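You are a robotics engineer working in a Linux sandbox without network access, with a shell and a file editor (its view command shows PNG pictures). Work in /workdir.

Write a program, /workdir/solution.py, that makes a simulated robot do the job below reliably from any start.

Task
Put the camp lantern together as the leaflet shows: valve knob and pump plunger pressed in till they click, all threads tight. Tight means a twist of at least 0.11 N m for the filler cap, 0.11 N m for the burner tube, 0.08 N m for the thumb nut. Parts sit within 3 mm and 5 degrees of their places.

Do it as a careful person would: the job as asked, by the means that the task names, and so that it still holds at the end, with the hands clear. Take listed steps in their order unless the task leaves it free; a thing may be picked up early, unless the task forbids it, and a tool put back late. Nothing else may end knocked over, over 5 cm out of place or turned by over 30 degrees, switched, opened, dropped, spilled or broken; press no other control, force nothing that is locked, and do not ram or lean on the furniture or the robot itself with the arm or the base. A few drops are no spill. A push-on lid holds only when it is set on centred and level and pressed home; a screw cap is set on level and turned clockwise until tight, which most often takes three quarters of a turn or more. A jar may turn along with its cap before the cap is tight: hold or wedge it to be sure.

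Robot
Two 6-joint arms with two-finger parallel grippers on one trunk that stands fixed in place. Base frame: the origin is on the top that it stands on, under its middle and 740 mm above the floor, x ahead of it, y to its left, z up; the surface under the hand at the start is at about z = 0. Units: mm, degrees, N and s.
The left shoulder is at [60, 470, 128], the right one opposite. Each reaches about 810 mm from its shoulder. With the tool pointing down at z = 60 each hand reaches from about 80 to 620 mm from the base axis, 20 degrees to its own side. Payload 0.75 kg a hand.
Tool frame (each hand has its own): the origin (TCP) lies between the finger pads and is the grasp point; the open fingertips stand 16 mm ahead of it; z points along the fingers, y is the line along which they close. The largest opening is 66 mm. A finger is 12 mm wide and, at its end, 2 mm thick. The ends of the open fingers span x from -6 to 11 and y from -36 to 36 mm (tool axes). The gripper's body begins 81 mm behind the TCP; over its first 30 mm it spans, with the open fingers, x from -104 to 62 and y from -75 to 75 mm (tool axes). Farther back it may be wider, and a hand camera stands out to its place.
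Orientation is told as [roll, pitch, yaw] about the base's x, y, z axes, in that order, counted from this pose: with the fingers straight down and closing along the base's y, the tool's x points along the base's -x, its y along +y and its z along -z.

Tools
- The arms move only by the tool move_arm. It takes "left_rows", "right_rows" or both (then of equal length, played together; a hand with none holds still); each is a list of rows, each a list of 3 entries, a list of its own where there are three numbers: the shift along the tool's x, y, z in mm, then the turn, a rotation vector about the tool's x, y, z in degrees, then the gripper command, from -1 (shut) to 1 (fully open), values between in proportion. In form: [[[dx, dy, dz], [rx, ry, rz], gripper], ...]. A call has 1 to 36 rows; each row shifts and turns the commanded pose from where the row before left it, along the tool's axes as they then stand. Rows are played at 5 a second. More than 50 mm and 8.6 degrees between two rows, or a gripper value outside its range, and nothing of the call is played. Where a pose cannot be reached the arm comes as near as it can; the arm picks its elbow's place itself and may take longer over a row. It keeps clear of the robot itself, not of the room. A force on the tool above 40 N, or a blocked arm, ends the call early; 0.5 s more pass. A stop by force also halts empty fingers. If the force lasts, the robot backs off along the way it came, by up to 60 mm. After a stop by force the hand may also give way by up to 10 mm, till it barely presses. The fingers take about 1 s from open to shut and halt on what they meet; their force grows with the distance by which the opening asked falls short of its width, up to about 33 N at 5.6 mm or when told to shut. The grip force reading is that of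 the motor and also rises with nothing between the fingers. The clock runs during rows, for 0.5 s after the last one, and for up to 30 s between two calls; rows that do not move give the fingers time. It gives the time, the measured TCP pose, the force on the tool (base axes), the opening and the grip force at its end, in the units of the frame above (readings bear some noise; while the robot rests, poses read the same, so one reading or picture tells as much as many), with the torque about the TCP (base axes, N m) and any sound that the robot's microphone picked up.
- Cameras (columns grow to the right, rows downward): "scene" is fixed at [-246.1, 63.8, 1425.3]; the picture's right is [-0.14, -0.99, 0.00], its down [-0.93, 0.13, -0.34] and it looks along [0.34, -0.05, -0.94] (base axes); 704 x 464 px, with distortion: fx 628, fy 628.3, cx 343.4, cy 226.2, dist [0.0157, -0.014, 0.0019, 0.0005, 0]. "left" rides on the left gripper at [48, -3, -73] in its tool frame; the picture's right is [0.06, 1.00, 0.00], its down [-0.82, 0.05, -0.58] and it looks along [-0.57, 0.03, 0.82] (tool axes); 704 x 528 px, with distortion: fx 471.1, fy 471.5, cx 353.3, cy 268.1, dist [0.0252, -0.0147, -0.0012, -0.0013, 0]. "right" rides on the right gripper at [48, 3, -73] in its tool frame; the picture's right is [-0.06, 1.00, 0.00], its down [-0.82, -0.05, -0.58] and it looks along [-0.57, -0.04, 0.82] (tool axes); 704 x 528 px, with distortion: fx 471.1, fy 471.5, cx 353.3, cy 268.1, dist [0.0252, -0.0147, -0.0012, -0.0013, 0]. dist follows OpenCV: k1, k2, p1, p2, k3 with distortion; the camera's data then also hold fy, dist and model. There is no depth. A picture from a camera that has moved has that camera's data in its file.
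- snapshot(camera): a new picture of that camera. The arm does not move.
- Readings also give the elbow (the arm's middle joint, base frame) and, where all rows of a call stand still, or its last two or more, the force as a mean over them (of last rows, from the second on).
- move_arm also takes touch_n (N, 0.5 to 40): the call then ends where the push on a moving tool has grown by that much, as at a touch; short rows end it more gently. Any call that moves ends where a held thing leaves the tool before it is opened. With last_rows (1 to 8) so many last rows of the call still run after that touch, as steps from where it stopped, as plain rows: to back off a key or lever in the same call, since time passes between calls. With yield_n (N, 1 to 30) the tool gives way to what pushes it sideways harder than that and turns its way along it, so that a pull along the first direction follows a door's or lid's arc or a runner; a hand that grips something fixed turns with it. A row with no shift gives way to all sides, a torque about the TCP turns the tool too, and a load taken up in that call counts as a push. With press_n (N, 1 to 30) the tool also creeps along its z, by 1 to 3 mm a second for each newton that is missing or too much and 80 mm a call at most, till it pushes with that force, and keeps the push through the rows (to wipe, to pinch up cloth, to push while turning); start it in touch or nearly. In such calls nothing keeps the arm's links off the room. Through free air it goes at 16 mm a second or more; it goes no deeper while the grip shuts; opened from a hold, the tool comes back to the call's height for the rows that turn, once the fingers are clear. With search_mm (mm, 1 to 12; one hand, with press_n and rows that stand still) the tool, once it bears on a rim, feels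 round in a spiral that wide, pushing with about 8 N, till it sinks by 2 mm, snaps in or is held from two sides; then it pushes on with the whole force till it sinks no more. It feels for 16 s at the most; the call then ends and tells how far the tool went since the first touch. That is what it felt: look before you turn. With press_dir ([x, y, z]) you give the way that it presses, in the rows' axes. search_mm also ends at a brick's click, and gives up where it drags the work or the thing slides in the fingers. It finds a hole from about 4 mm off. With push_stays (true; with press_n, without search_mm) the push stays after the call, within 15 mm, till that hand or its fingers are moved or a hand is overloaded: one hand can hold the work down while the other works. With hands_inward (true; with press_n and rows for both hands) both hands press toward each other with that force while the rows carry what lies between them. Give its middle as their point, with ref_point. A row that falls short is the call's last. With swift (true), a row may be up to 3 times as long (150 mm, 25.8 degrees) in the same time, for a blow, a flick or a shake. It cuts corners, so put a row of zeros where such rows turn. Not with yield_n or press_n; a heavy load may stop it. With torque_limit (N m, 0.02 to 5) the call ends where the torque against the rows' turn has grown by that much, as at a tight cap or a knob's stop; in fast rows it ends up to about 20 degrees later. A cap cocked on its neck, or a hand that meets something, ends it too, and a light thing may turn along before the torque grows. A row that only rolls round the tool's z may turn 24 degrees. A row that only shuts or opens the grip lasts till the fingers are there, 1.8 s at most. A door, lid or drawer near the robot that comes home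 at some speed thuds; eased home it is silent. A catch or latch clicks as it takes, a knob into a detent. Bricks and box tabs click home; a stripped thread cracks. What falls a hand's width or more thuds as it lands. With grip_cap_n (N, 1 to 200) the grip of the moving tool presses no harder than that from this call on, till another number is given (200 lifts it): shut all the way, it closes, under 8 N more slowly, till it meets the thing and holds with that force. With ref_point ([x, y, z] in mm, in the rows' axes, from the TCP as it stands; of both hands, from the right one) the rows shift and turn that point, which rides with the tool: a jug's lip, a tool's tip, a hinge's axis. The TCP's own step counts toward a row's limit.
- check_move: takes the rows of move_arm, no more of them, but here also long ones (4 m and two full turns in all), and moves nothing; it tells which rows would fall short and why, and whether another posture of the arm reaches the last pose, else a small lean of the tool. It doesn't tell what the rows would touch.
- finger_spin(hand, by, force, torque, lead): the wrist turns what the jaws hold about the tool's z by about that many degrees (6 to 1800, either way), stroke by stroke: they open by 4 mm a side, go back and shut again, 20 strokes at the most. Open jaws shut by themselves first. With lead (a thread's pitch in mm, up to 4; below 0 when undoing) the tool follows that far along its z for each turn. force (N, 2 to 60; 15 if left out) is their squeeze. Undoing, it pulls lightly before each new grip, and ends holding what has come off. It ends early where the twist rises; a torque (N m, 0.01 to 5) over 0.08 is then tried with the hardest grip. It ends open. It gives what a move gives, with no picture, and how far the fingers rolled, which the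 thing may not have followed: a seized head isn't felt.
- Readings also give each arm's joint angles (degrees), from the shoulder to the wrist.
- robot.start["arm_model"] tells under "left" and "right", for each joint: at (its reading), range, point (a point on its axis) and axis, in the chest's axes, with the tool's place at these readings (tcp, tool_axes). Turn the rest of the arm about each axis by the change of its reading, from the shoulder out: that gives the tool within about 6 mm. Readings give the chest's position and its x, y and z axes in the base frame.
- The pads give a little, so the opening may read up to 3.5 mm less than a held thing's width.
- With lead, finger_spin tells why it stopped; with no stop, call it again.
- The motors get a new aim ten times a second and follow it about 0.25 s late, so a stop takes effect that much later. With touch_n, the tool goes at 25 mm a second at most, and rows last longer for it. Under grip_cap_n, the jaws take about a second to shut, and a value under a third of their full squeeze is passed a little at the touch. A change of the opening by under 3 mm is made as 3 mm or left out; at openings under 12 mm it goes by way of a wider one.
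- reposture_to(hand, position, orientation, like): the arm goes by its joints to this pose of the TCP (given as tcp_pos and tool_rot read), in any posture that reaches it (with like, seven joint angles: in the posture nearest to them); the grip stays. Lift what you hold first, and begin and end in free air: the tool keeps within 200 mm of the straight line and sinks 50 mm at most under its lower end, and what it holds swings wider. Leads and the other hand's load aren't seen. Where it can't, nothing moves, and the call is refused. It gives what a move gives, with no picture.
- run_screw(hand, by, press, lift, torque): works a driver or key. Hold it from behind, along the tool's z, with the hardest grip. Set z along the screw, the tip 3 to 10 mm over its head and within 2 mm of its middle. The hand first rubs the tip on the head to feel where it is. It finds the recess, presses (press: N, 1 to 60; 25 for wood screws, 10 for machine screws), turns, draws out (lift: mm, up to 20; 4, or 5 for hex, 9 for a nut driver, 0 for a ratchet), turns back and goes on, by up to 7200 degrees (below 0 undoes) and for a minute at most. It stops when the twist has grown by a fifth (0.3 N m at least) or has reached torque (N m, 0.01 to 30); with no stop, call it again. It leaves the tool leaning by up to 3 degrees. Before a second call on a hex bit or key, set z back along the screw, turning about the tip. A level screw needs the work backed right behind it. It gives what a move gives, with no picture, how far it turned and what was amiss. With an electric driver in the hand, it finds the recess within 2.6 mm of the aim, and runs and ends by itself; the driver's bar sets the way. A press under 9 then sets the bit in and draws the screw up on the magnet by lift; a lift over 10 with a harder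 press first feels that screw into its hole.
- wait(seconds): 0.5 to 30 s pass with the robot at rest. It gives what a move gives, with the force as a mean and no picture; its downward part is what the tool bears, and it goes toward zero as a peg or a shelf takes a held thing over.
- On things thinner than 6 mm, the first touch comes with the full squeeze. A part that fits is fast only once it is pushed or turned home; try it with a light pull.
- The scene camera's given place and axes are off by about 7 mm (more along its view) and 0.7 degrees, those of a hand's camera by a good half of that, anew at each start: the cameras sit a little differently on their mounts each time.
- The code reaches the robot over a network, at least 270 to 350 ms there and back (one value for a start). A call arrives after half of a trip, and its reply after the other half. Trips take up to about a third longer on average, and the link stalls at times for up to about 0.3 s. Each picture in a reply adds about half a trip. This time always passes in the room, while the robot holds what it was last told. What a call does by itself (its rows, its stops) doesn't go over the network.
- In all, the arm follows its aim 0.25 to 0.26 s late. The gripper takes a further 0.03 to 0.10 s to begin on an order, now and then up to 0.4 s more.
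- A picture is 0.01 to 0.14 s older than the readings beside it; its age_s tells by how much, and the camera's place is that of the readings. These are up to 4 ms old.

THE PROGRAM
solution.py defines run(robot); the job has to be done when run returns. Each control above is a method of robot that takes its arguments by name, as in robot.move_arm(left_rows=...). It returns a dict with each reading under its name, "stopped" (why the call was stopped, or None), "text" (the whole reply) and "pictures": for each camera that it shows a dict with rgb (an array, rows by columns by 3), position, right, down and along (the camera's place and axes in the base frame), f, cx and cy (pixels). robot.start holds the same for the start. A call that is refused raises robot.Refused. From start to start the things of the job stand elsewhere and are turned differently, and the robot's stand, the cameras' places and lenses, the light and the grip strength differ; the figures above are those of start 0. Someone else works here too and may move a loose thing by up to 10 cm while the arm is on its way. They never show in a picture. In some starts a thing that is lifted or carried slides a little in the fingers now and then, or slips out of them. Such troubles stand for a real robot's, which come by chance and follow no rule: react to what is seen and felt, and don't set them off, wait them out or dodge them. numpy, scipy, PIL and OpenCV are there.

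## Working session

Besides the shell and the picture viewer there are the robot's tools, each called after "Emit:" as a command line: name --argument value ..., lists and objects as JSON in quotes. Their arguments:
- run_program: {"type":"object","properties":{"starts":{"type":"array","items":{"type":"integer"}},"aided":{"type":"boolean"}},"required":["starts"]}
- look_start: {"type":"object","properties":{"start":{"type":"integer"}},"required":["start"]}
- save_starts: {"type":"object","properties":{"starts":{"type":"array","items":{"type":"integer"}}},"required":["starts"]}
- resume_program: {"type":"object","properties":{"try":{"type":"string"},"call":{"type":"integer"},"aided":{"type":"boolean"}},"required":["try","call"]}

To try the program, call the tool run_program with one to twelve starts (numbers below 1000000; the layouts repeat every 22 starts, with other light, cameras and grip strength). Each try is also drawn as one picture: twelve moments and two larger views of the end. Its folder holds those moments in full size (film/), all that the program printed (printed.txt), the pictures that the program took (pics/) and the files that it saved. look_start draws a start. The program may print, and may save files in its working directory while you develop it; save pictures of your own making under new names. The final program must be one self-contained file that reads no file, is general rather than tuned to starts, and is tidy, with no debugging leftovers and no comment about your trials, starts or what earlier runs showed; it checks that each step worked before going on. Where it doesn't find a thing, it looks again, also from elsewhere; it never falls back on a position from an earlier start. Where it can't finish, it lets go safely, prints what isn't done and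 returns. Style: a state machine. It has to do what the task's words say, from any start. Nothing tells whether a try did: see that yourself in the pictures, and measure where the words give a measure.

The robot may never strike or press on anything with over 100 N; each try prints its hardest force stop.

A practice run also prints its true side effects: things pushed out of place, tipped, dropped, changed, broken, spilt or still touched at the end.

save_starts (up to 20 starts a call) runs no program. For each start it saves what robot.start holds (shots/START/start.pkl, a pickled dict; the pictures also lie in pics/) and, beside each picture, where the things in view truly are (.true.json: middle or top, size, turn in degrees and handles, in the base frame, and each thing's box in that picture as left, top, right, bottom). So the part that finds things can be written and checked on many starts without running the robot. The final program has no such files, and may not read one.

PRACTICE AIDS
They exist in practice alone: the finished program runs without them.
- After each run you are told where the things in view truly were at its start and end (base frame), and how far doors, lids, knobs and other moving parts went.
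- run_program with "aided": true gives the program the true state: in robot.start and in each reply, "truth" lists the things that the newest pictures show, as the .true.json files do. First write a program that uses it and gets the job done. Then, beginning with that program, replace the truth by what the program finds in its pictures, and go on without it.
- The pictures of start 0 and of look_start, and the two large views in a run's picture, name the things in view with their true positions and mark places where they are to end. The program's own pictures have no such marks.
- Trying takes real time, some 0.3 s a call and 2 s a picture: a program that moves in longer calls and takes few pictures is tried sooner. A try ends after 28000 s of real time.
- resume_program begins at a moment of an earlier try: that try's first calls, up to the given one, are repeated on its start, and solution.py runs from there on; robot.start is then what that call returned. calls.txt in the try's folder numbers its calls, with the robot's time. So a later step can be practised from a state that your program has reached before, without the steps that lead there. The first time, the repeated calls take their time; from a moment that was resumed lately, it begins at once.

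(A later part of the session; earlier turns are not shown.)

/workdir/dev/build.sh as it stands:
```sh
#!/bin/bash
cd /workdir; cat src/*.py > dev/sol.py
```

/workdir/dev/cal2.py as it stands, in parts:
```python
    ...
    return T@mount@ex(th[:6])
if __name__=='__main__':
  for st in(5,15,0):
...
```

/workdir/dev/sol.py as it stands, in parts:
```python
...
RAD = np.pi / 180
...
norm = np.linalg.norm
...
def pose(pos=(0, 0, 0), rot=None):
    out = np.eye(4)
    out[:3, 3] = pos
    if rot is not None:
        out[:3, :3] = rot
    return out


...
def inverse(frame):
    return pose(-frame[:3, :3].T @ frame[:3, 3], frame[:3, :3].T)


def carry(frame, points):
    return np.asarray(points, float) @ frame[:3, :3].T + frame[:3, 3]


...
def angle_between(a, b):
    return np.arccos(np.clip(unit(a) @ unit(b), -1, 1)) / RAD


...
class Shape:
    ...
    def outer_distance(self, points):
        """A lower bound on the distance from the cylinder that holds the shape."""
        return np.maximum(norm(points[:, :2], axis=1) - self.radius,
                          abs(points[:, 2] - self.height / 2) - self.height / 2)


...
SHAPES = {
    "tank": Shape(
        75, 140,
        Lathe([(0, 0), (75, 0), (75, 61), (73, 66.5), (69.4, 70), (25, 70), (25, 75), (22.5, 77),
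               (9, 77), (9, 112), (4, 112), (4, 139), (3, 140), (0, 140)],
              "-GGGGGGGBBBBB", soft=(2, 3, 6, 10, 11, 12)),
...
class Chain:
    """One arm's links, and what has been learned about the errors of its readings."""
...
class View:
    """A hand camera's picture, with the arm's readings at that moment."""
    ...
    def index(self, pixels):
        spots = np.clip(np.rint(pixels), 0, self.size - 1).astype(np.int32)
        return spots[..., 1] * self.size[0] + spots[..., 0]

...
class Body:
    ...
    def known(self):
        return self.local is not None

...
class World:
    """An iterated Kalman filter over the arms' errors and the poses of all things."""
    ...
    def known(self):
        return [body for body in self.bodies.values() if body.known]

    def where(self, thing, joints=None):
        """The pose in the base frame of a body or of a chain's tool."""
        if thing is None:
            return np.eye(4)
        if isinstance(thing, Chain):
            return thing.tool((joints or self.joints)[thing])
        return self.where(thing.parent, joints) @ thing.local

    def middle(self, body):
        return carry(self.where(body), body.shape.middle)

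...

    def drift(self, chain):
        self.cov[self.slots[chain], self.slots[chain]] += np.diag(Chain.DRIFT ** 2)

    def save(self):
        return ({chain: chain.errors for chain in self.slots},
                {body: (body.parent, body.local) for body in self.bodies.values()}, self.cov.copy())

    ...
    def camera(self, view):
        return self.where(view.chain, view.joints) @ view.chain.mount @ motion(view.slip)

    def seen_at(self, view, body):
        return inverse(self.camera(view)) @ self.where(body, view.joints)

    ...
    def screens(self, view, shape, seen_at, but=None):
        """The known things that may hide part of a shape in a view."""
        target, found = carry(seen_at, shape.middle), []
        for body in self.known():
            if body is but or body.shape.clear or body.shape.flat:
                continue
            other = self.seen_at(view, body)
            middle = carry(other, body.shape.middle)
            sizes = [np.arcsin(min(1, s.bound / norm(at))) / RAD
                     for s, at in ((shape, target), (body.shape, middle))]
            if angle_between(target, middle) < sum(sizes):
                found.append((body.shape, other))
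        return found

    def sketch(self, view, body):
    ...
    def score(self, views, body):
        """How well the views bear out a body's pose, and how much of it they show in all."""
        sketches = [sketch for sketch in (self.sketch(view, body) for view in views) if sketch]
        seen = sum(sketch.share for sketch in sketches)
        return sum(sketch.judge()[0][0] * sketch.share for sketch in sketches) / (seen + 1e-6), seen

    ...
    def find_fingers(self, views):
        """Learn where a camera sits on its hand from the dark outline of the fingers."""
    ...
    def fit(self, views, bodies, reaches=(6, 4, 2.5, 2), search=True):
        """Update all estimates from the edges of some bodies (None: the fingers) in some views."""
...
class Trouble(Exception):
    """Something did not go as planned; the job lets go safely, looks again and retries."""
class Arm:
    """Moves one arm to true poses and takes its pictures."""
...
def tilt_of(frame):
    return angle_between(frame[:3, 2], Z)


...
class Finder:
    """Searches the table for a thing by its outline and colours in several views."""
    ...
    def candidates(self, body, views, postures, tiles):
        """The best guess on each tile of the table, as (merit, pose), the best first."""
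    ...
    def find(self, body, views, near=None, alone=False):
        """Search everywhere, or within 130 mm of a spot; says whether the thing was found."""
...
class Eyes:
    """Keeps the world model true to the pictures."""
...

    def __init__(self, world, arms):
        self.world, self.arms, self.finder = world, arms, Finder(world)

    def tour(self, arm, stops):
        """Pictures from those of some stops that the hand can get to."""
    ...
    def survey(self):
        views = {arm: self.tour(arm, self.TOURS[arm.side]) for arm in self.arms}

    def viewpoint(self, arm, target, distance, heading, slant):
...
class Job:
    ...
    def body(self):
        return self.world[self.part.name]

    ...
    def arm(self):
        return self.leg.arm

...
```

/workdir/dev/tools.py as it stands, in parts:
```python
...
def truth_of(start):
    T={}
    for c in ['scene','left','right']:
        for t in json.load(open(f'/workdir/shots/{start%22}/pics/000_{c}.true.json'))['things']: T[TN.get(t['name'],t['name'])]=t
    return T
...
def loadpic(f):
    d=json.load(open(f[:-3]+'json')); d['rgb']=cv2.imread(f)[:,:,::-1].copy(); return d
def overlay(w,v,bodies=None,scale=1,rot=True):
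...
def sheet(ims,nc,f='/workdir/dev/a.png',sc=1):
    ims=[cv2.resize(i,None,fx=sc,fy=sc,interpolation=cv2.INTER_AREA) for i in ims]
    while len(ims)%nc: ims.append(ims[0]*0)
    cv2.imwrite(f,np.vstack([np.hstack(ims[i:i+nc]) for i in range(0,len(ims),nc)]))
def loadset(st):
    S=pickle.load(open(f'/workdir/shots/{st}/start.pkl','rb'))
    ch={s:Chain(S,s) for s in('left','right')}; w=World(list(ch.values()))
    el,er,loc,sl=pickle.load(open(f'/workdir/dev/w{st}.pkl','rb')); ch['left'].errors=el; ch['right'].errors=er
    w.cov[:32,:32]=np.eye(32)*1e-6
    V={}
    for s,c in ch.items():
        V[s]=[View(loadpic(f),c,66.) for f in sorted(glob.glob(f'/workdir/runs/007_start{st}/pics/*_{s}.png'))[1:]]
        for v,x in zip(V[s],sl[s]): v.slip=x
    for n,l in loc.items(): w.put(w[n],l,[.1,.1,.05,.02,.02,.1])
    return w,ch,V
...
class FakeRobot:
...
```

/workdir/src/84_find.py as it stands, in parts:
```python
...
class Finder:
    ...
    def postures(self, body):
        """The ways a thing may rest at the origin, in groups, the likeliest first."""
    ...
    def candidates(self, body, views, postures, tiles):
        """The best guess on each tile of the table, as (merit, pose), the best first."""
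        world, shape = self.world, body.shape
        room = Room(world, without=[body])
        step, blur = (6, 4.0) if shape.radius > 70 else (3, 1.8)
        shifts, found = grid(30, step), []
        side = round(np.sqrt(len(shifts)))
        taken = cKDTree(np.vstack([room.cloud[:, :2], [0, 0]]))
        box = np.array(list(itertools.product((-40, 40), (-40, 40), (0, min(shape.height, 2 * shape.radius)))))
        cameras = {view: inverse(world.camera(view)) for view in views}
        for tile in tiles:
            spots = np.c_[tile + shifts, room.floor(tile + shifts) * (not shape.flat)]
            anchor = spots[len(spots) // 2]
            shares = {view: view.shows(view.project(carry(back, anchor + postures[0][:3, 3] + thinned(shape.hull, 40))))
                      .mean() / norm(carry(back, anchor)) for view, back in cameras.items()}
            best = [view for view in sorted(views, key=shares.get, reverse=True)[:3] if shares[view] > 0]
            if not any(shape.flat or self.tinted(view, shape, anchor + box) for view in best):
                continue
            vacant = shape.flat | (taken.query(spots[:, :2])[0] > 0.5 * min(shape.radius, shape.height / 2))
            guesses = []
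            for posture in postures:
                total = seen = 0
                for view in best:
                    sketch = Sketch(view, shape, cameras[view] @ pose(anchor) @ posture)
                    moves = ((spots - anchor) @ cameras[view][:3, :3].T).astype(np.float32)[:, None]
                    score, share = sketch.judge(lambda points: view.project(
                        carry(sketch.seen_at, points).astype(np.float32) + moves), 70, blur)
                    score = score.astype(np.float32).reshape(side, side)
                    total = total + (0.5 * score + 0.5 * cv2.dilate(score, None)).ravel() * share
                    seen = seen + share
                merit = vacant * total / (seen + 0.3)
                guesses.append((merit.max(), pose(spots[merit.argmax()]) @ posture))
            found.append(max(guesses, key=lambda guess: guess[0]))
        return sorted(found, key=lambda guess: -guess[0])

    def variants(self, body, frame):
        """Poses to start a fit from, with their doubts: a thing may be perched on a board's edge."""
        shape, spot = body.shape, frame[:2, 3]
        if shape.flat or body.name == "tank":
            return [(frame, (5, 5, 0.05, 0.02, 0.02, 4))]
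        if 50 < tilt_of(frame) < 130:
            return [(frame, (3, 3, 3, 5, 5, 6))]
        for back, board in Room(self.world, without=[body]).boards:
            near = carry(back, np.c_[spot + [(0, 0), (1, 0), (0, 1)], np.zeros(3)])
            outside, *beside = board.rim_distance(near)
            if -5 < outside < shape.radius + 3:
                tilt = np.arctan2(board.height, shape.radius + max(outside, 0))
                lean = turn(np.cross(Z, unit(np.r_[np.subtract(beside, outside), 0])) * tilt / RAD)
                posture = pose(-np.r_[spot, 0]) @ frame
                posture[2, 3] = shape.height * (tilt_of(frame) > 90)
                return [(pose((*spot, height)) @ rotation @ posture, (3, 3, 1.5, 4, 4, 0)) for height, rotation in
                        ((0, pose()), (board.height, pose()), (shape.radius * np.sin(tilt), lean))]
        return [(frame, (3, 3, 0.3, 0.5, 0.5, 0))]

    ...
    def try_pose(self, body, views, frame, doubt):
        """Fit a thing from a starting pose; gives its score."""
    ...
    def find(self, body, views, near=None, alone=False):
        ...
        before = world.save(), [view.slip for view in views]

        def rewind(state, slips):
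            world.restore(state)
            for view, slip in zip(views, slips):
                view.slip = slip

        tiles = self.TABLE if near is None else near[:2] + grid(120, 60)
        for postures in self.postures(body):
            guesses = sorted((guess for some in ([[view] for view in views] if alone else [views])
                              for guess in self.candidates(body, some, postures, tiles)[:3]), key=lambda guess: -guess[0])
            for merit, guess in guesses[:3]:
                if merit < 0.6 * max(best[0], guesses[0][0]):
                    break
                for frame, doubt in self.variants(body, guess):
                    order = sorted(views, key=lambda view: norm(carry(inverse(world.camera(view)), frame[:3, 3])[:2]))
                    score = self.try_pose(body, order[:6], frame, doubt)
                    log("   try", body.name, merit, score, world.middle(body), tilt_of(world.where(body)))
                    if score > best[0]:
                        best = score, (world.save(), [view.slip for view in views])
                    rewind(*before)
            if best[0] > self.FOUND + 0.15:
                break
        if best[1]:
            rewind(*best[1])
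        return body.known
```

Emit:
run_program --starts '[3,4,8,17,20,21]'

```text
start 3: the program ran to its end; ended at 59 s after 36 calls; force stops 0; side effects: none; picture: runs/021_start3/film.png
truly, at the start (base frame, mm): lantern tank middle [381.0, -106.0, 70.0], turned 6.0 degrees; steel collar middle [355.0, 210.0, 27.0], turned -90.0 degrees; burner pan middle [260.0, -472.0, 13.0], turned 179.0 degrees; mesh mantle middle [226.0, 247.0, 29.0], turned 84.0 degrees; lantern globe middle [380.0, -285.0, 56.0], turned -90.0 degrees; globe guard middle [402.0, -399.0, 53.0], turned 178.0 degrees; lantern hood middle [223.0, -293.0, 19.0], turned -98.0 degrees; filler cap middle [281.0, 156.0, 16.0], turned 75.0 degrees; valve knob middle [169.0, 199.0, 10.0], turned 52.0 degrees; pump plunger middle [328.0, 125.0, 16.0], turned 67.0 degrees; burner tube middle [360.0, 80.0, 71.0], turned -90.0 degrees; thumb nut middle [225.0, 80.0, 19.0], turned -90.0 degrees; green parts board middle [295.0, 150.0, 12.0], turned -90.0 degrees; blue parts board middle [310.0, -360.0, 3.0], turned -90.0 degrees; lantern leaflet middle [575.0, 215.0, 133.0], turned -90.0 degrees; teal t-shirt middle [569.0, -312.0, 30.0], its own corners (two of the hem, then the upper outer ends) [[577.0, -351.0, 4.0], [522.0, -338.0, 1.0], [565.0, -250.0, 1.0], [635.0, -375.0, 1.0]], the middle of its top edge [611.0, -315.0, 3.0], 20% lying open
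truly, at the end (base frame, mm): lantern tank middle [381.0, -106.0, 70.0], turned 6.0 degrees; steel collar middle [355.0, 210.0, 27.0], turned -90.0 degrees; burner pan middle [260.0, -472.0, 13.0], turned 179.0 degrees; mesh mantle middle [226.0, 247.0, 29.0], turned 84.0 degrees; lantern globe middle [380.0, -285.0, 56.0], turned -90.0 degrees; globe guard middle [402.0, -399.0, 53.0], turned 178.0 degrees; lantern hood middle [223.0, -293.0, 19.0], turned -98.0 degrees; filler cap middle [281.0, 156.0, 16.0], turned 75.0 degrees; valve knob middle [169.0, 199.0, 10.0], turned 52.0 degrees; pump plunger middle [328.0, 125.0, 16.0], turned 67.0 degrees; burner tube middle [360.0, 80.0, 71.0], turned -90.0 degrees; thumb nut middle [225.0, 80.0, 19.0], turned -90.0 degrees; green parts board middle [295.0, 150.0, 12.0], turned -90.0 degrees; blue parts board middle [310.0, -360.0, 3.0], turned -90.0 degrees; yellow plug lead middle [304.0, -567.0, 2.0]; white plug lead middle [304.0, -615.0, 2.0]
calls 36 clock 58.4 real 55 left ['tank']

start 4: the program ran to its end; ended at 60 s after 36 calls; force stops 0; side effects: none; picture: runs/021_start4/film.png
truly, at the start (base frame, mm): lantern tank middle [355.0, 1.0, 70.0], turned -82.0 degrees; steel collar middle [449.0, 353.0, 25.0], turned 157.0 degrees; burner pan middle [275.0, -334.0, 13.0], turned -91.0 degrees; mesh mantle middle [441.0, 84.0, 17.0], turned 174.0 degrees; lantern globe middle [450.0, -236.0, 56.0], turned -13.0 degrees; globe guard middle [404.0, -368.0, 53.0], turned 98.0 degrees; lantern hood middle [285.0, -186.0, 19.0], turned -91.0 degrees; filler cap middle [320.0, 232.0, 16.0], turned -5.0 degrees; valve knob middle [248.0, 238.0, 16.0], turned -118.0 degrees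; pump plunger middle [360.0, 128.0, 13.0], turned -28.0 degrees; burner tube middle [410.0, 180.0, 71.0], turned -90.0 degrees; thumb nut middle [462.0, 206.0, 16.0], turned 44.0 degrees; green parts board middle [345.0, 250.0, 12.0], turned -90.0 degrees; blue parts board middle [351.0, -261.0, 3.0], turned -91.0 degrees; lantern leaflet middle [625.0, 315.0, 133.0], turned -90.0 degrees; teal t-shirt middle [619.0, -213.0, 30.0], its own corners (two of the hem, then the upper outer ends) [[627.0, -251.0, 4.0], [572.0, -238.0, 1.0], [615.0, -150.0, 1.0], [685.0, -275.0, 1.0]], the middle of its top edge [661.0, -215.0, 3.0], 20% lying open
truly, at the end (base frame, mm): lantern tank middle [355.0, 1.0, 70.0], turned -82.0 degrees; steel collar middle [449.0, 353.0, 25.0], turned 157.0 degrees; burner pan middle [275.0, -334.0, 13.0], turned -91.0 degrees; mesh mantle middle [441.0, 84.0, 17.0], turned 174.0 degrees; lantern globe middle [450.0, -236.0, 56.0], turned -13.0 degrees; globe guard middle [404.0, -368.0, 53.0], turned 98.0 degrees; lantern hood middle [285.0, -186.0, 19.0], turned -91.0 degrees; valve knob middle [248.0, 238.0, 16.0], turned -118.0 degrees; pump plunger middle [360.0, 128.0, 13.0], turned -28.0 degrees; burner tube middle [410.0, 180.0, 71.0], turned -90.0 degrees; thumb nut middle [462.0, 206.0, 16.0], turned 44.0 degrees; yellow plug middle [222.0, -453.0, 6.0], turned -130.0 degrees; yellow plug middle [222.0, -481.0, 6.0], turned 109.0 degrees; white plug middle [222.0, -501.0, 6.0], turned 129.0 degrees; green parts board middle [345.0, 250.0, 12.0], turned -90.0 degrees; blue parts board middle [351.0, -261.0, 3.0], turned -91.0 degrees
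calls 36 clock 59.3 real 59 left ['tank']

start 8: the program ran to its end; ended at 60 s after 36 calls; force stops 0; side effects: none; picture: runs/021_start8/film.png
truly, at the start (base frame, mm): lantern tank middle [346.0, -92.0, 70.0], turned 94.0 degrees; steel collar middle [438.0, 264.0, 25.0], turned -179.0 degrees; burner pan middle [309.0, -457.0, 13.0], turned -176.0 degrees; mesh mantle middle [454.0, 63.0, 29.0], turned -174.0 degrees; lantern globe middle [430.0, -285.0, 56.0], turned -90.0 degrees; globe guard middle [451.0, -464.0, 53.0], turned 158.0 degrees; lantern hood middle [234.0, -269.0, 19.0], turned -86.0 degrees; filler cap middle [338.0, 207.0, 16.0], turned -1.0 degrees; valve knob middle [352.0, 139.0, 16.0], turned 140.0 degrees; pump plunger middle [404.0, 131.0, 16.0], turned 7.0 degrees; burner tube middle [410.0, 80.0, 71.0], turned -90.0 degrees; thumb nut middle [275.0, 80.0, 19.0], turned -90.0 degrees; green parts board middle [345.0, 150.0, 12.0], turned -90.0 degrees; lantern leaflet middle [627.0, 141.0, 133.0], turned -89.0 degrees; blue parts board middle [360.0, -360.0, 3.0], turned -90.0 degrees; teal t-shirt middle [619.0, -313.0, 30.0], its own corners (two of the hem, then the upper outer ends) [[627.0, -351.0, 4.0], [572.0, -338.0, 1.0], [615.0, -250.0, 1.0], [685.0, -375.0, 1.0]], the middle of its top edge [661.0, -315.0, 3.0], 20% lying open
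truly, at the end (base frame, mm): lantern tank middle [346.0, -92.0, 70.0], turned 94.0 degrees; steel collar middle [438.0, 264.0, 25.0], turned -179.0 degrees; burner pan middle [309.0, -457.0, 13.0], turned -176.0 degrees; mesh mantle middle [454.0, 63.0, 29.0], turned -174.0 degrees; lantern globe middle [430.0, -285.0, 56.0], turned -90.0 degrees; globe guard middle [451.0, -464.0, 53.0], turned 158.0 degrees; lantern hood middle [234.0, -269.0, 19.0], turned -86.0 degrees; filler cap middle [338.0, 207.0, 16.0], turned -1.0 degrees; valve knob middle [352.0, 139.0, 16.0], turned 140.0 degrees; pump plunger middle [404.0, 131.0, 16.0], turned 7.0 degrees; burner tube middle [410.0, 80.0, 71.0], turned -90.0 degrees; thumb nut middle [275.0, 80.0, 19.0], turned -90.0 degrees; green parts board middle [345.0, 150.0, 12.0], turned -90.0 degrees; blue parts board middle [360.0, -360.0, 3.0], turned -90.0 degrees; yellow plug middle [222.0, -553.0, 6.0], turned -130.0 degrees; yellow plug middle [222.0, -581.0, 6.0], turned 109.0 degrees
calls 36 clock 59.9 real 55 left ['tank']

start 17: the program ran to its end; ended at 62 s after 36 calls; force stops 0; side effects: none; picture: runs/021_start17/film.png
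truly, at the start (base frame, mm): lantern tank middle [304.0, -87.0, 70.0], turned -97.0 degrees; steel collar middle [454.0, 197.0, 27.0], turned 166.0 degrees; burner pan middle [264.0, -452.0, 13.0], turned -113.0 degrees; mesh mantle middle [509.0, 102.0, 16.0], turned 91.0 degrees; lantern globe middle [425.0, -309.0, 56.0], turned 9.0 degrees; globe guard middle [419.0, -442.0, 53.0], turned -92.0 degrees; lantern hood middle [285.0, -291.0, 19.0], turned -92.0 degrees; pump plunger middle [342.0, 65.0, 16.0], turned 88.0 degrees; burner tube middle [410.0, 80.0, 71.0], turned -90.0 degrees; thumb nut middle [348.0, 235.0, 19.0], turned -57.0 degrees; green parts board middle [345.0, 150.0, 12.0], turned -90.0 degrees; blue parts board middle [351.0, -365.0, 3.0], turned -92.0 degrees; lantern leaflet middle [630.0, 95.0, 133.0], turned -90.0 degrees; teal t-shirt middle [619.0, -312.0, 30.0], its own corners (two of the hem, then the upper outer ends) [[627.0, -351.0, 4.0], [572.0, -338.0, 1.0], [615.0, -250.0, 1.0], [685.0, -375.0, 1.0]], the middle of its top edge [661.0, -315.0, 3.0], 20% lying open
truly, at the end (base frame, mm): lantern tank middle [304.0, -87.0, 70.0], turned -97.0 degrees; steel collar middle [454.0, 197.0, 27.0], turned 166.0 degrees; burner pan middle [264.0, -452.0, 13.0], turned -113.0 degrees; mesh mantle middle [509.0, 102.0, 16.0], turned 91.0 degrees; lantern globe middle [425.0, -309.0, 56.0], turned 9.0 degrees; globe guard middle [419.0, -442.0, 53.0], turned -92.0 degrees; lantern hood middle [285.0, -291.0, 19.0], turned -92.0 degrees; filler cap middle [224.0, 209.0, 13.0], turned -25.0 degrees; valve knob middle [263.0, 130.0, 16.0], turned -60.0 degrees; pump plunger middle [342.0, 65.0, 16.0], turned 88.0 degrees; burner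 tube middle [410.0, 80.0, 71.0], turned -90.0 degrees; thumb nut middle [348.0, 235.0, 19.0], turned -57.0 degrees; green parts board middle [345.0, 150.0, 12.0], turned -90.0 degrees; blue parts board middle [351.0, -365.0, 3.0], turned -92.0 degrees; yellow plug middle [222.0, -553.0, 6.0], turned -130.0 degrees; yellow plug middle [222.0, -581.0, 6.0], turned 109.0 degrees
calls 36 clock 61.0 real 58 left ['tank']

start 20: the program ran to its end; ended at 62 s after 36 calls; force stops 0; side effects: none; picture: runs/021_start20/film.png
truly, at the start (base frame, mm): lantern tank middle [306.0, -82.0, 70.0], turned -88.0 degrees; steel collar middle [386.0, 223.0, 27.0], turned -75.0 degrees; burner pan middle [285.0, -435.0, 13.0], turned -90.0 degrees; mesh mantle middle [438.0, -16.0, 16.0], turned 4.0 degrees; lantern globe middle [413.0, -299.0, 56.0], turned -12.0 degrees; globe guard middle [441.0, -446.0, 53.0], turned 74.0 degrees; lantern hood middle [232.0, -268.0, 19.0], turned -63.0 degrees; filler cap middle [216.0, 127.0, 10.0], turned 167.0 degrees; valve knob middle [262.0, 218.0, 16.0], turned 163.0 degrees; pump plunger middle [368.0, 160.0, 16.0], turned -155.0 degrees; burner tube middle [410.0, 80.0, 71.0], turned -90.0 degrees; thumb nut middle [275.0, 80.0, 19.0], turned -90.0 degrees; green parts board middle [345.0, 150.0, 12.0], turned -90.0 degrees; blue parts board middle [360.0, -360.0, 3.0], turned -90.0 degrees; lantern leaflet middle [615.0, 195.0, 133.0], turned -86.0 degrees; teal t-shirt middle [619.0, -313.0, 30.0], its own corners (two of the hem, then the upper outer ends) [[627.0, -351.0, 4.0], [572.0, -338.0, 1.0], [615.0, -250.0, 1.0], [685.0, -375.0, 1.0]], the middle of its top edge [661.0, -315.0, 3.0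], 20% lying open
truly, at the end (base frame, mm): lantern tank middle [306.0, -82.0, 70.0], turned -88.0 degrees; steel collar middle [386.0, 223.0, 27.0], turned -75.0 degrees; burner pan middle [285.0, -435.0, 13.0], turned -90.0 degrees; mesh mantle middle [438.0, -16.0, 16.0], turned 4.0 degrees; lantern globe middle [413.0, -299.0, 56.0], turned -12.0 degrees; globe guard middle [441.0, -446.0, 53.0], turned 74.0 degrees; lantern hood middle [232.0, -268.0, 19.0], turned -63.0 degrees; filler cap middle [216.0, 127.0, 10.0], turned 167.0 degrees; valve knob middle [262.0, 218.0, 16.0], turned 163.0 degrees; pump plunger middle [368.0, 160.0, 16.0], turned -155.0 degrees; burner tube middle [410.0, 80.0, 71.0], turned -90.0 degrees; thumb nut middle [275.0, 80.0, 19.0], turned -90.0 degrees; green parts board middle [345.0, 150.0, 12.0], turned -90.0 degrees; blue parts board middle [360.0, -360.0, 3.0], turned -90.0 degrees; yellow plug lead middle [354.0, -567.0, 2.0]; white plug lead middle [354.0, -615.0, 2.0]
calls 36 clock 60.8 real 58 left ['tank']

start 21: the program ran to its end; ended at 58 s after 36 calls; force stops 0; side effects: none; picture: runs/021_start21/film.png
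truly, at the start (base frame, mm): lantern tank middle [401.0, 7.0, 70.0], turned 4.0 degrees; steel collar middle [454.0, 297.0, 27.0], turned -47.0 degrees; burner pan middle [280.0, -345.0, 13.0], turned -87.0 degrees; mesh mantle middle [356.0, 145.0, 29.0], turned -129.0 degrees; lantern globe middle [433.0, -198.0, 56.0], turned 4.0 degrees; globe guard middle [439.0, -359.0, 53.0], turned -149.0 degrees; lantern hood middle [280.0, -197.0, 19.0], turned -87.0 degrees; filler cap middle [226.0, 243.0, 13.0], turned 54.0 degrees; valve knob middle [347.0, 215.0, 16.0], turned 104.0 degrees; pump plunger middle [397.0, 232.0, 16.0], turned 166.0 degrees; burner tube middle [410.0, 180.0, 71.0], turned -90.0 degrees; thumb nut middle [256.0, 161.0, 19.0], turned 75.0 degrees; green parts board middle [345.0, 250.0, 12.0], turned -90.0 degrees; blue parts board middle [352.0, -267.0, 3.0], turned -87.0 degrees; teal t-shirt middle [619.0, -213.0, 30.0], its own corners (two of the hem, then the upper outer ends) [[627.0, -251.0, 4.0], [572.0, -238.0, 1.0], [615.0, -150.0, 1.0], [685.0, -275.0, 1.0]], the middle of its top edge [661.0, -215.0, 3.0], 20% lying open; lantern leaflet middle [625.0, 315.0, 133.0], turned -90.0 degrees
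truly, at the end (base frame, mm): lantern tank middle [401.0, 7.0, 70.0], turned 4.0 degrees; steel collar middle [454.0, 297.0, 27.0], turned -47.0 degrees; burner pan middle [280.0, -345.0, 13.0], turned -87.0 degrees; mesh mantle middle [356.0, 145.0, 29.0], turned -129.0 degrees; lantern globe middle [433.0, -198.0, 56.0], turned 4.0 degrees; globe guard middle [439.0, -359.0, 53.0], turned -149.0 degrees; lantern hood middle [280.0, -197.0, 19.0], turned -87.0 degrees; filler cap middle [226.0, 243.0, 13.0], turned 54.0 degrees; valve knob middle [347.0, 215.0, 16.0], turned 104.0 degrees; pump plunger middle [397.0, 232.0, 16.0], turned 166.0 degrees; burner tube middle [410.0, 180.0, 71.0], turned -90.0 degrees; thumb nut middle [256.0, 161.0, 19.0], turned 75.0 degrees; yellow plug middle [222.0, -453.0, 6.0], turned -130.0 degrees; yellow plug middle [222.0, -481.0, 6.0], turned 109.0 degrees; white plug middle [222.0, -501.0, 6.0], turned 129.0 degrees; yellow plug lead middle [354.0, -467.0, 2.0]
calls 36 clock 57.6 real 57 left ['tank']
```

```bash
cd /workdir; ls -d runs/02*; ls -l --time-style=full-iso runs/021*/log.txt runs/021*/pics/001* | cut -c30-
```

```text
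runs/020_start5
runs/021_start17
runs/021_start20
runs/021_start21
runs/021_start3
runs/021_start4
runs/021_start8
026-12-26 17:37:17.211495093 +0000 runs/021_start17/log.txt
026-12-26 17:37:16.239495058 +0000 runs/021_start20/log.txt
026-12-26 17:37:17.445385178 +0000 runs/021_start21/log.txt
026-12-26 17:37:45.775496137 +0000 runs/021_start3/log.txt
026-12-26 17:37:17.699318223 +0000 runs/021_start4/log.txt
026-12-26 17:37:41.191495970 +0000 runs/021_start8/log.txtls: cannot access 'runs/021*/pics/001*': No such file or directory
```

```bash
cd /workdir; ls runs/021_start3 runs/021_start3/pics | tr '\n' ' '
```

```text
runs/021_start3: calls.log calls.txt ck0036.pkl film film.png log.txt pics printed.txt solution.py  runs/021_start3/pics: 000_left.json 000_left.png 000_right.json 000_right.png 000_scene.json 000_scene.png 004_right.json 004_right.png 006_right.json 006_right.png 009_right.json 009_right.png 011_right.json 011_right.png 014_right.json 014_right.png 016_right.json 016_right.png 019_right.json 019_right.png 021_right.json 021_right.png 025_left.json 025_left.png 028_left.json 028_left.png 030_left.json 030_left.png 033_left.json 033_left.png 035_left.json 035_left.png 038_left.json 038_left.png 040_left.json 040_left.png 043_left.json 043_left.png 045_left.json 045_left.png 
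```

```bash
cd /workdir; python - <<'E'
p='src/85_eyes.py'; s=open(p).read()
s=s.replace('''        views = {arm: self.tour(arm, self.TOURS[arm.side]) for arm in self.arms}
''','''        """Look over the whole table, find the things and calibrate both arms by them."""
        self.identify(*(self.tour(arm, self.TOURS[arm.side]) for arm in self.arms))

    def identify(self, right, left):
        world, tank = self.world, self.world["tank"]
        for views in (right, left):
            world.find_fingers(views)
        if not self.finder.find(tank, right, alone=True):
            raise Trouble("the tank is not to be seen")
        for view in sorted(left, key=lambda view: -world.score([view], tank)[1])[:3]:
            world.fit([view], [tank], (10, 6, 4))
        for name in self.BIG_FIRST:
            self.finder.find(world[name], right + left)
        world.forget()
        world.fit(right + left, world.known(), (3, 2), search=False)
''')
s=s.replace('''
    def __init__(self, world, arms):''','''    BIG_FIRST = ["green board", "blue board", "lantern hood", "burner pan", "globe guard", "burner tube",
                 "plunger stand", "valve knob", "filler cap", "steel collar", "mesh mantle", "thumb nut",
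                 "pump plunger", "lantern globe"]

    def __init__(self, world, arms):''',1)
open(p,'w').write(s)
p='src/50_world.py'; s=open(p).read()
s=s.replace('''    def drift(self, chain):''','''    def forget(self):
        """Keep the estimates but drop the certainty, so that the same views can be used anew."""
        own = np.diag(self.cov).copy()
        for slot in self.slots.values():
            own[slot] = Chain.DOUBT ** 2
        first = 16 * len(self.slots)
        own[first:] = np.where(own[first:] > 0.01, 25, own[first:])
        self.cov = np.diag(own)

    def drift(self, chain):''')
open(p,'w').write(s)
E
cat > dev/t10.py <<'E'
from tools import *
import sol
def load_survey(d):
    st=int(d.rstrip('/').split('start')[-1]); r=FakeRobot(st%22)
    r.start=dict(r.start)
    fs=sorted(glob.glob(d+'/pics/*_right.png'))[1:9],sorted(glob.glob(d+'/pics/*_left.png'))[1:10]
    ch=[Chain(r.start,s) for s in('right','left')]; w=World(ch); arms=[Arm(r,w,c) for c in ch]
    V=[[View(loadpic(f),c,66.) for f in ff] for ff,c in zip(fs,ch)]
    T=truth_of(st)
    if st%22==17: T['filler cap']=dict(centre=[224,209,13],tilt=10,yaw=0); T['valve knob']=dict(centre=[263,130,16],tilt=0,yaw=0)
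    return w,arms,V,T
def report(w,V,T):
    VV=V[0]+V[1]; out=[]
    D={n:w.middle(w[n])-np.array(T[n]['centre']) for n in SHAPES if n in T and w[n].known}
    m=np.median([d for n,d in D.items()],axis=0)*[1,1,0]
    for n in SHAPES:
        b=w[n]
        if not b.known: out.append(n.split()[-1][:4]+':MISSING'); continue
        sc=w.score(VV,b); o='%s:%.2f'%(n.split()[-1][:4],sc[0])
        if n in D:
            e=D[n]-m
            if 'board' in n: e[2]=0
            if norm(e)>2.5: o+='(OFF %s)'%e.round()
            if abs(tilt_of(w.where(b))-T[n].get('tilt',0))>4 and n!='pump plunger': o+='(TILT %.0f/%.0f)'%(tilt_of(w.where(b)),T[n].get('tilt',0))
            if n=='tank':
                y=np.arctan2(w.where(b)[1,0],w.where(b)[0,0])/RAD; o+='(yaw %.1f)'%((y-T[n]['yaw']+180)%360-180)
        out.append(o)
    print('shift',m[:2],' '.join(out),flush=True)
if __name__=='__main__':
    verbose='-v' in sys.argv
    def lg(*a):
        if verbose: print('%.0fs'%(time.time()-t0),*[('%.2f'%x if isinstance(x,(float,np.floating)) else x) for x in a],flush=True)
    sol.log=lg; sol.keep=lambda *a:None
    for d in [a for a in sys.argv[1:] if a[0]!='-']:
        d=glob.glob('/workdir/runs/'+d)[0]; t0=time.time()
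        w,arms,V,T=load_survey(d); E=Eyes(w,arms); E.identify(*V)
        print(d[-11:],'%.0fs'%(time.time()-t0),end=' '); report(w,V,T)
        pickle.dump((w.save()[0].values().__iter__().__next__(),[c.errors for c in w.slots],{n:b.local for n,b in w.bodies.items()},[v.slip for v in V[0]+V[1]]),open(d+'/id.pkl','wb'))
        sheet([overlay(w,v) for v in V[0]+V[1]],5,d+'/id.jpg',.5)
E
dev/build.sh; cd dev; time python t10.py -v 021_start3
```

```text
5s    try tank 0.45 0.74 [ 383.86 -105.44   70.01] 0.05
7s    try green board 0.71 0.90 [294.96 152.82   3.  ] 0.02
7s    try green board 0.69 0.90 [294.95 151.86   3.  ] 0.02
8s    try green board 0.60 0.90 [296.17 151.87   3.  ] 0.02
9s    try blue board 0.39 0.67 [ 313.09 -359.65    3.04] 0.02
11s    try lantern hood 0.69 0.84 [ 225.39 -292.18   18.66] 0.30
13s    try burner pan 0.66 0.81 [ 263.32 -470.89   13.23] 0.30
15s    try globe guard 0.71 0.80 [ 405.05 -397.83   53.87] 0.34
16s    try burner tube 0.57 0.78 [362.06  81.5   70.65] 0.40
16s    try burner tube 0.56 0.78 [361.15  82.05  70.65] 0.41
17s    try plunger stand 0.79 0.82 [362.51 151.25  14.51] 0.36
17s    try plunger stand 0.78 0.82 [362.51 151.25  14.51] 0.36
17s    try plunger stand 0.65 0.82 [361.65 151.73  14.51] 0.37
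18s    try valve knob 0.77 0.87 [169.07 200.39   9.44] 0.10
18s    try filler cap 0.78 0.82 [282.07 157.75  15.46] 0.30
20s    try steel collar 0.80 0.93 [356.09 211.8   27.67] 0.29
20s    try steel collar 0.78 0.93 [356.05 212.1   27.66] 0.30
22s    try mesh mantle 0.72 0.83 [226.51 248.28  28.25] 0.18
22s    try thumb nut 0.60 0.72 [225.97  80.82  18.34] 0.25
40s    try pump plunger 0.43 0.57 [329.16 127.04  14.95] 86.28
43s    try lantern globe 0.58 0.62 [ 399.04 -393.12   55.82] 1.27
43s    try lantern globe 0.53 0.66 [ 382.81 -283.77   56.82] 0.56
43s    try lantern globe 0.44 0.62 [ 398.87 -393.04   56.01] 0.88
/021_start3 46s shift [1.31 1.18] tank:0.71(yaw 0.6) plun:0.60 knob:0.87 cap:0.81 coll:0.88 pan:0.82 tube:0.78 mant:0.83 glob:0.65 guar:0.79 hood:0.83 nut:0.74 stan:0.85 boar:0.94 boar:0.87
real	0m48.714s
user	1m28.866s
sys	0m0.211s
```

```bash
cd /workdir; python - <<'E'
p='src/84_find.py'; s=open(p).read()
s=s.replace('''        taken = cKDTree(np.vstack([room.cloud[:, :2], [0, 0]]))
''','''        others = [(inverse(world.where(other)), other.shape) for other in world.known()
                  if other.parent is None and not (shape.flat or other.shape.flat)]
''')
s=s.replace('''            vacant = shape.flat | (taken.query(spots[:, :2])[0] > 0.5 * min(shape.radius, shape.height / 2))
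''','''            vacant = np.all([other.outer_distance(carry(back, spots + 10 * Z)) > min(shape.radius, shape.height) / 3
                             for back, other in others], axis=0)
''')
open(p,'w').write(s)
E
dev/build.sh; cd dev; export OMP_NUM_THREADS=1 OPENBLAS_NUM_THREADS=1; (python t10.py 021_start4 021_start8 021_start21 &  python t10.py 021_start17 021_start20; wait)
```

```text
021_start17 54s shift [0.09 0.05] tank:0.74(yaw 0.1) plun:0.62 knob:0.89 cap:0.80(TILT 14/10) coll:0.76 pan:0.80 tube:0.79 mant:0.67 glob:0.67 guar:0.75 hood:0.82 nut:0.65 stan:0.88 boar:0.92 boar:0.90Traceback (most recent call last):
  File "/workdir/dev/t10.py", line 36, in <module>
    w,arms,V,T=load_survey(d); E=Eyes(w,arms); E.identify(*V)
                                               ~~~~~~~~~~^^^^
  File "/workdir/dev/sol.py", line 1689, in identify
    raise Trouble("the tank is not to be seen")
sol.Trouble: the tank is not to be seen
Traceback (most recent call last):
  File "/workdir/dev/t10.py", line 36, in <module>
    w,arms,V,T=load_survey(d); E=Eyes(w,arms); E.identify(*V)
                                               ~~~~~~~~~~^^^^
  File "/workdir/dev/sol.py", line 1689, in identify
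    raise Trouble("the tank is not to be seen")
sol.Trouble: the tank is not to be seen
```

```bash
cd /workdir/dev; cat > t11.py <<'E'
from t10 import *
sol.log=lambda *a:print(*a)
ims=[]
for d in sys.argv[1:]:
    d=glob.glob('/workdir/runs/'+d)[0]
    w,arms,V,T=load_survey(d); F=Finder(w); w.find_fingers(V[0]); print(arms[0].chain.errors[:6])
    for v in V[0][:4]:
        c=F.candidates(w['tank'],[v],[pose()],F.TABLE)[:2]; print([(round(m,2),g[:2,3]) for m,g in c],T['tank']['centre'])
        if c: w.put(w['tank'],c[0][1],[1]*6)
        ims.append(overlay(w,v)); w['tank'].local=None
sheet(ims,4,sc=.5)
E
python t11.py 021_start4 021_start20
```

```text
[-1.03 -0.75 -5.83 -0.54 -0.17 -0.09]
[(np.float32(0.25), array([354.,  -6.])), (np.float32(0.16), array([360.,  -6.]))] [355.0, 1.0, 70.0]
[(np.float32(0.21), array([360., -12.])), (np.float32(0.19), array([354., -12.]))] [355.0, 1.0, 70.0]
[(np.float32(0.22), array([354., -18.])), (np.float32(0.13), array([354., -30.]))] [355.0, 1.0, 70.0]
[(np.float32(0.17), array([342., -24.])), (np.float32(0.12), array([348., -30.]))] [355.0, 1.0, 70.0]
[-4.45  3.38 -2.64  0.02  0.08 -0.01]
[(np.float32(0.24), array([324., -90.])), (np.float32(0.23), array([324., -90.]))] [306.0, -82.0, 70.0]
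[(np.float32(0.2), array([330., -90.])), (np.float32(0.18), array([330., -90.]))] [306.0, -82.0, 70.0]
[(np.float32(0.15), array([324., -96.])), (np.float32(0.11), array([324., -90.]))] [306.0, -82.0, 70.0]
[(np.float32(0.19), array([312., -90.])), (np.float32(0.14), array([312., -90.]))] [306.0, -82.0, 70.0]
```

View /workdir/dev/a.png

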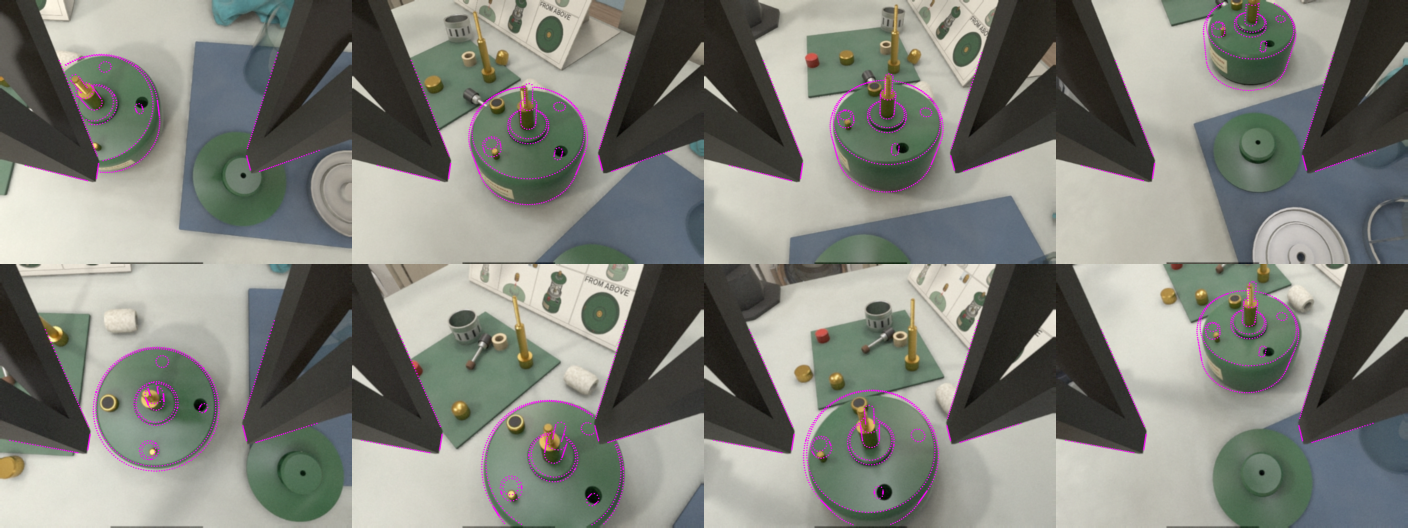

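```bash
cd /workdir; python - <<'E'
p='src/84_find.py'; s=open(p).read()
a=s.index('        for postures in self.postures(body):\n            guesses = sorted')
b=s.index('        if best[1]:')
s=s[:a]+'''        for postures in self.postures(body):
            guesses = [guess for some in ([[view] for view in views] if alone else [views])
                       for guess in self.candidates(body, some, postures, tiles)]
            for frame, doubt in (variant for guess in self.shortlist(guesses, body.shape)
                                 for variant in self.variants(body, guess)):
                order = sorted(views, key=lambda view: off_centre(inverse(world.camera(view)) @ frame))
                score = self.try_pose(body, order[:6], frame, doubt)
                log("   try", body.name, max(g[0] for g in guesses), score, world.middle(body), tilt_of(world.where(body)))
                if score > best[0]:
                    best = score, (world.save(), [view.slip for view in views])
                rewind(*before)
            if best[0] > self.FOUND + 0.15:
                break
'''+s[b:]
s=s.replace('''    def variants(self''','''    def shortlist(self, guesses, shape):
        """The poses of the few best guesses that lie apart."""
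        kept, least = [], max([0.1] + [0.6 * merit for merit, _ in guesses])
        for merit, frame in sorted(guesses, key=lambda guess: -guess[0]):
            if merit > least and all(norm((frame - other)[:2, 3]) > shape.radius / 2 for other in kept):
                kept.append(frame)
        return kept[:3]

    def variants(self''')
s=s.replace('''        return sorted(found, key=lambda guess: -guess[0])
''','''        return found
''').replace("as (merit, pose), the best first.","as (merit, pose).")
s+='''def off_centre(seen_at):
    """How poorly a camera is placed to see something."""
    return norm(seen_at[:3, 3]) / 8 + angle_between(seen_at[:3, 3], Z)


'''
open(p,'w').write(s)
E
dev/build.sh; cd dev; export OMP_NUM_THREADS=1 OPENBLAS_NUM_THREADS=1; (python t10.py 021_start4 021_start8 021_start21 &  python t10.py 021_start20 021_start3; wait)
```

```text
021_start20 63s shift [4.81 1.45] tank:0.69(yaw 0.8) plun:0.49(OFF [-3.  1. -1.]) knob:0.87(OFF [-4. -1.  0.]) cap:0.76 coll:0.86(OFF [-3.  1.  0.]) pan:0.75(OFF [ 6. -2.  1.]) tube:0.77 mant:0.55 glob:0.47(OFF [130. 649. -22.])(TILT 87/0) guar:0.70(OFF [7. 1. 0.]) hood:0.75(OFF [ 4. -2. -0.]) nut:0.69 stan:0.83 boar:0.93(OFF [-2.  1.  0.]) boar:0.86(OFF [ 6. -1.  0.])
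/021_start4 68s shift [-1.07 -3.06] tank:0.70(yaw -0.1) plun:0.63 knob:0.85 cap:0.80 coll:0.67 pan:0.80 tube:0.76 mant:0.56 glob:0.58 guar:0.76 hood:0.78 nut:0.69 stan:0.86 boar:0.89 boar:0.87
/021_start3 45s shift [-0.22  1.33] tank:0.71(yaw 0.3) plun:0.58 knob:0.87 cap:0.81 coll:0.88 pan:0.82 tube:0.78 mant:0.83 glob:0.65 guar:0.79 hood:0.83 nut:0.75 stan:0.84 boar:0.94 boar:0.86
/021_start8 41s shift [  9.62 -10.53] tank:0.70(yaw 0.0) plun:0.62 knob:0.86 cap:0.83 coll:0.78 pan:0.78 tube:0.75 mant:0.64 glob:0.59 guar:0.71 hood:0.80 nut:0.73 stan:0.84 boar:0.92 boar:0.83
021_start21 45s shift [0.24 4.19] tank:0.71(yaw 0.1) plun:0.43(OFF [ 0. -0. -3.]) knob:0.88 cap:0.70 coll:0.78 pan:0.86 tube:0.78 mant:0.85 glob:0.65 guar:0.79(OFF [-2. -1.  0.]) hood:0.85 nut:0.65 stan:0.85 boar:0.92 boar:0.91
```

```bash
cd /workdir/dev; cp ../runs/021_start20/id.jpg a.jpg; python t10.py -v 021_start20 | cut -c1-150
```

```text
4s    try tank 0.24 0.70 [313.88 -82.    70.  ] 0.01
7s    try green board 0.68 0.91 [348.9  152.5    3.03] 0.01
9s    try blue board 0.39 0.64 [ 370.14 -360.06    3.06] 0.01
11s    try lantern hood 0.63 0.75 [ 240.82 -269.15   18.74] 0.25
13s    try burner pan 0.61 0.75 [ 295.82 -435.82   13.4 ] 0.78
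15s    try globe guard 0.57 0.69 [ 452.37 -445.69   53.54] 0.23
16s    try burner tube 0.57 0.78 [416.56  81.53  70.79] 0.25
16s    try burner tube 0.57 0.78 [414.26  83.02  70.82] 0.27
17s    try plunger stand 0.75 0.84 [413.62 152.97  14.59] 0.15
17s    try valve knob 0.80 0.90 [264.24 219.46  16.23] 0.19
18s    try filler cap 0.78 0.82 [219.65 127.23   9.49] 0.18
20s    try steel collar 0.77 0.89 [388.38 225.79  27.58] 0.16
21s    try mesh mantle 0.31 0.34 [589.54 135.82  23.25] 0.15
22s    try mesh mantle 0.31 0.21 [533.18 315.41  22.66] 0.35
22s    try mesh mantle 0.31 0.22 [533.42 211.58  22.68] 0.51
33s    try mesh mantle 0.38 0.36 [546.72 140.39  22.59] 92.68
33s    try mesh mantle 0.38 0.54 [445.04 -12.61  15.54] 89.57
33s    try mesh mantle 0.38 0.34 [542.17 215.4   14.17] 91.03
34s    try thumb nut 0.55 0.70 [279.32  80.87  18.37] 0.20
48s    try pump plunger 0.30 0.45 [370.33 162.98  13.79] 87.08
49s    try pump plunger 0.11 0.09 [341.32 149.    43.52] 0.68
49s    try pump plunger 0.11 0.08 [521.57 359.32  37.44] 0.84
49s    try pump plunger 0.11 0.12 [574.22 148.51  37.86] 1.41
50s    try pump plunger 0.12 0.09 [543.08 200.83  37.06] 179.12
51s    try lantern globe 0.41 0.52 [ 422.65 -296.45   56.68] 0.43
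60s    try lantern globe 0.42 0.56 [545.78 351.05  35.84] 86.57
60s    try lantern globe 0.42 0.39 [566.25  61.21  42.68] 88.54
60s    try lantern globe 0.42 0.44 [551.15 249.75  37.42] 91.66
021_start20 63s shift [4.81 1.45] tank:0.69(yaw 0.8) plun:0.49(OFF [-3.  1. -1.]) knob:0.87(OFF [-4. -1.  0.]) cap:0.76 coll:0.86(OFF [-3.  1.  0.]) p
```

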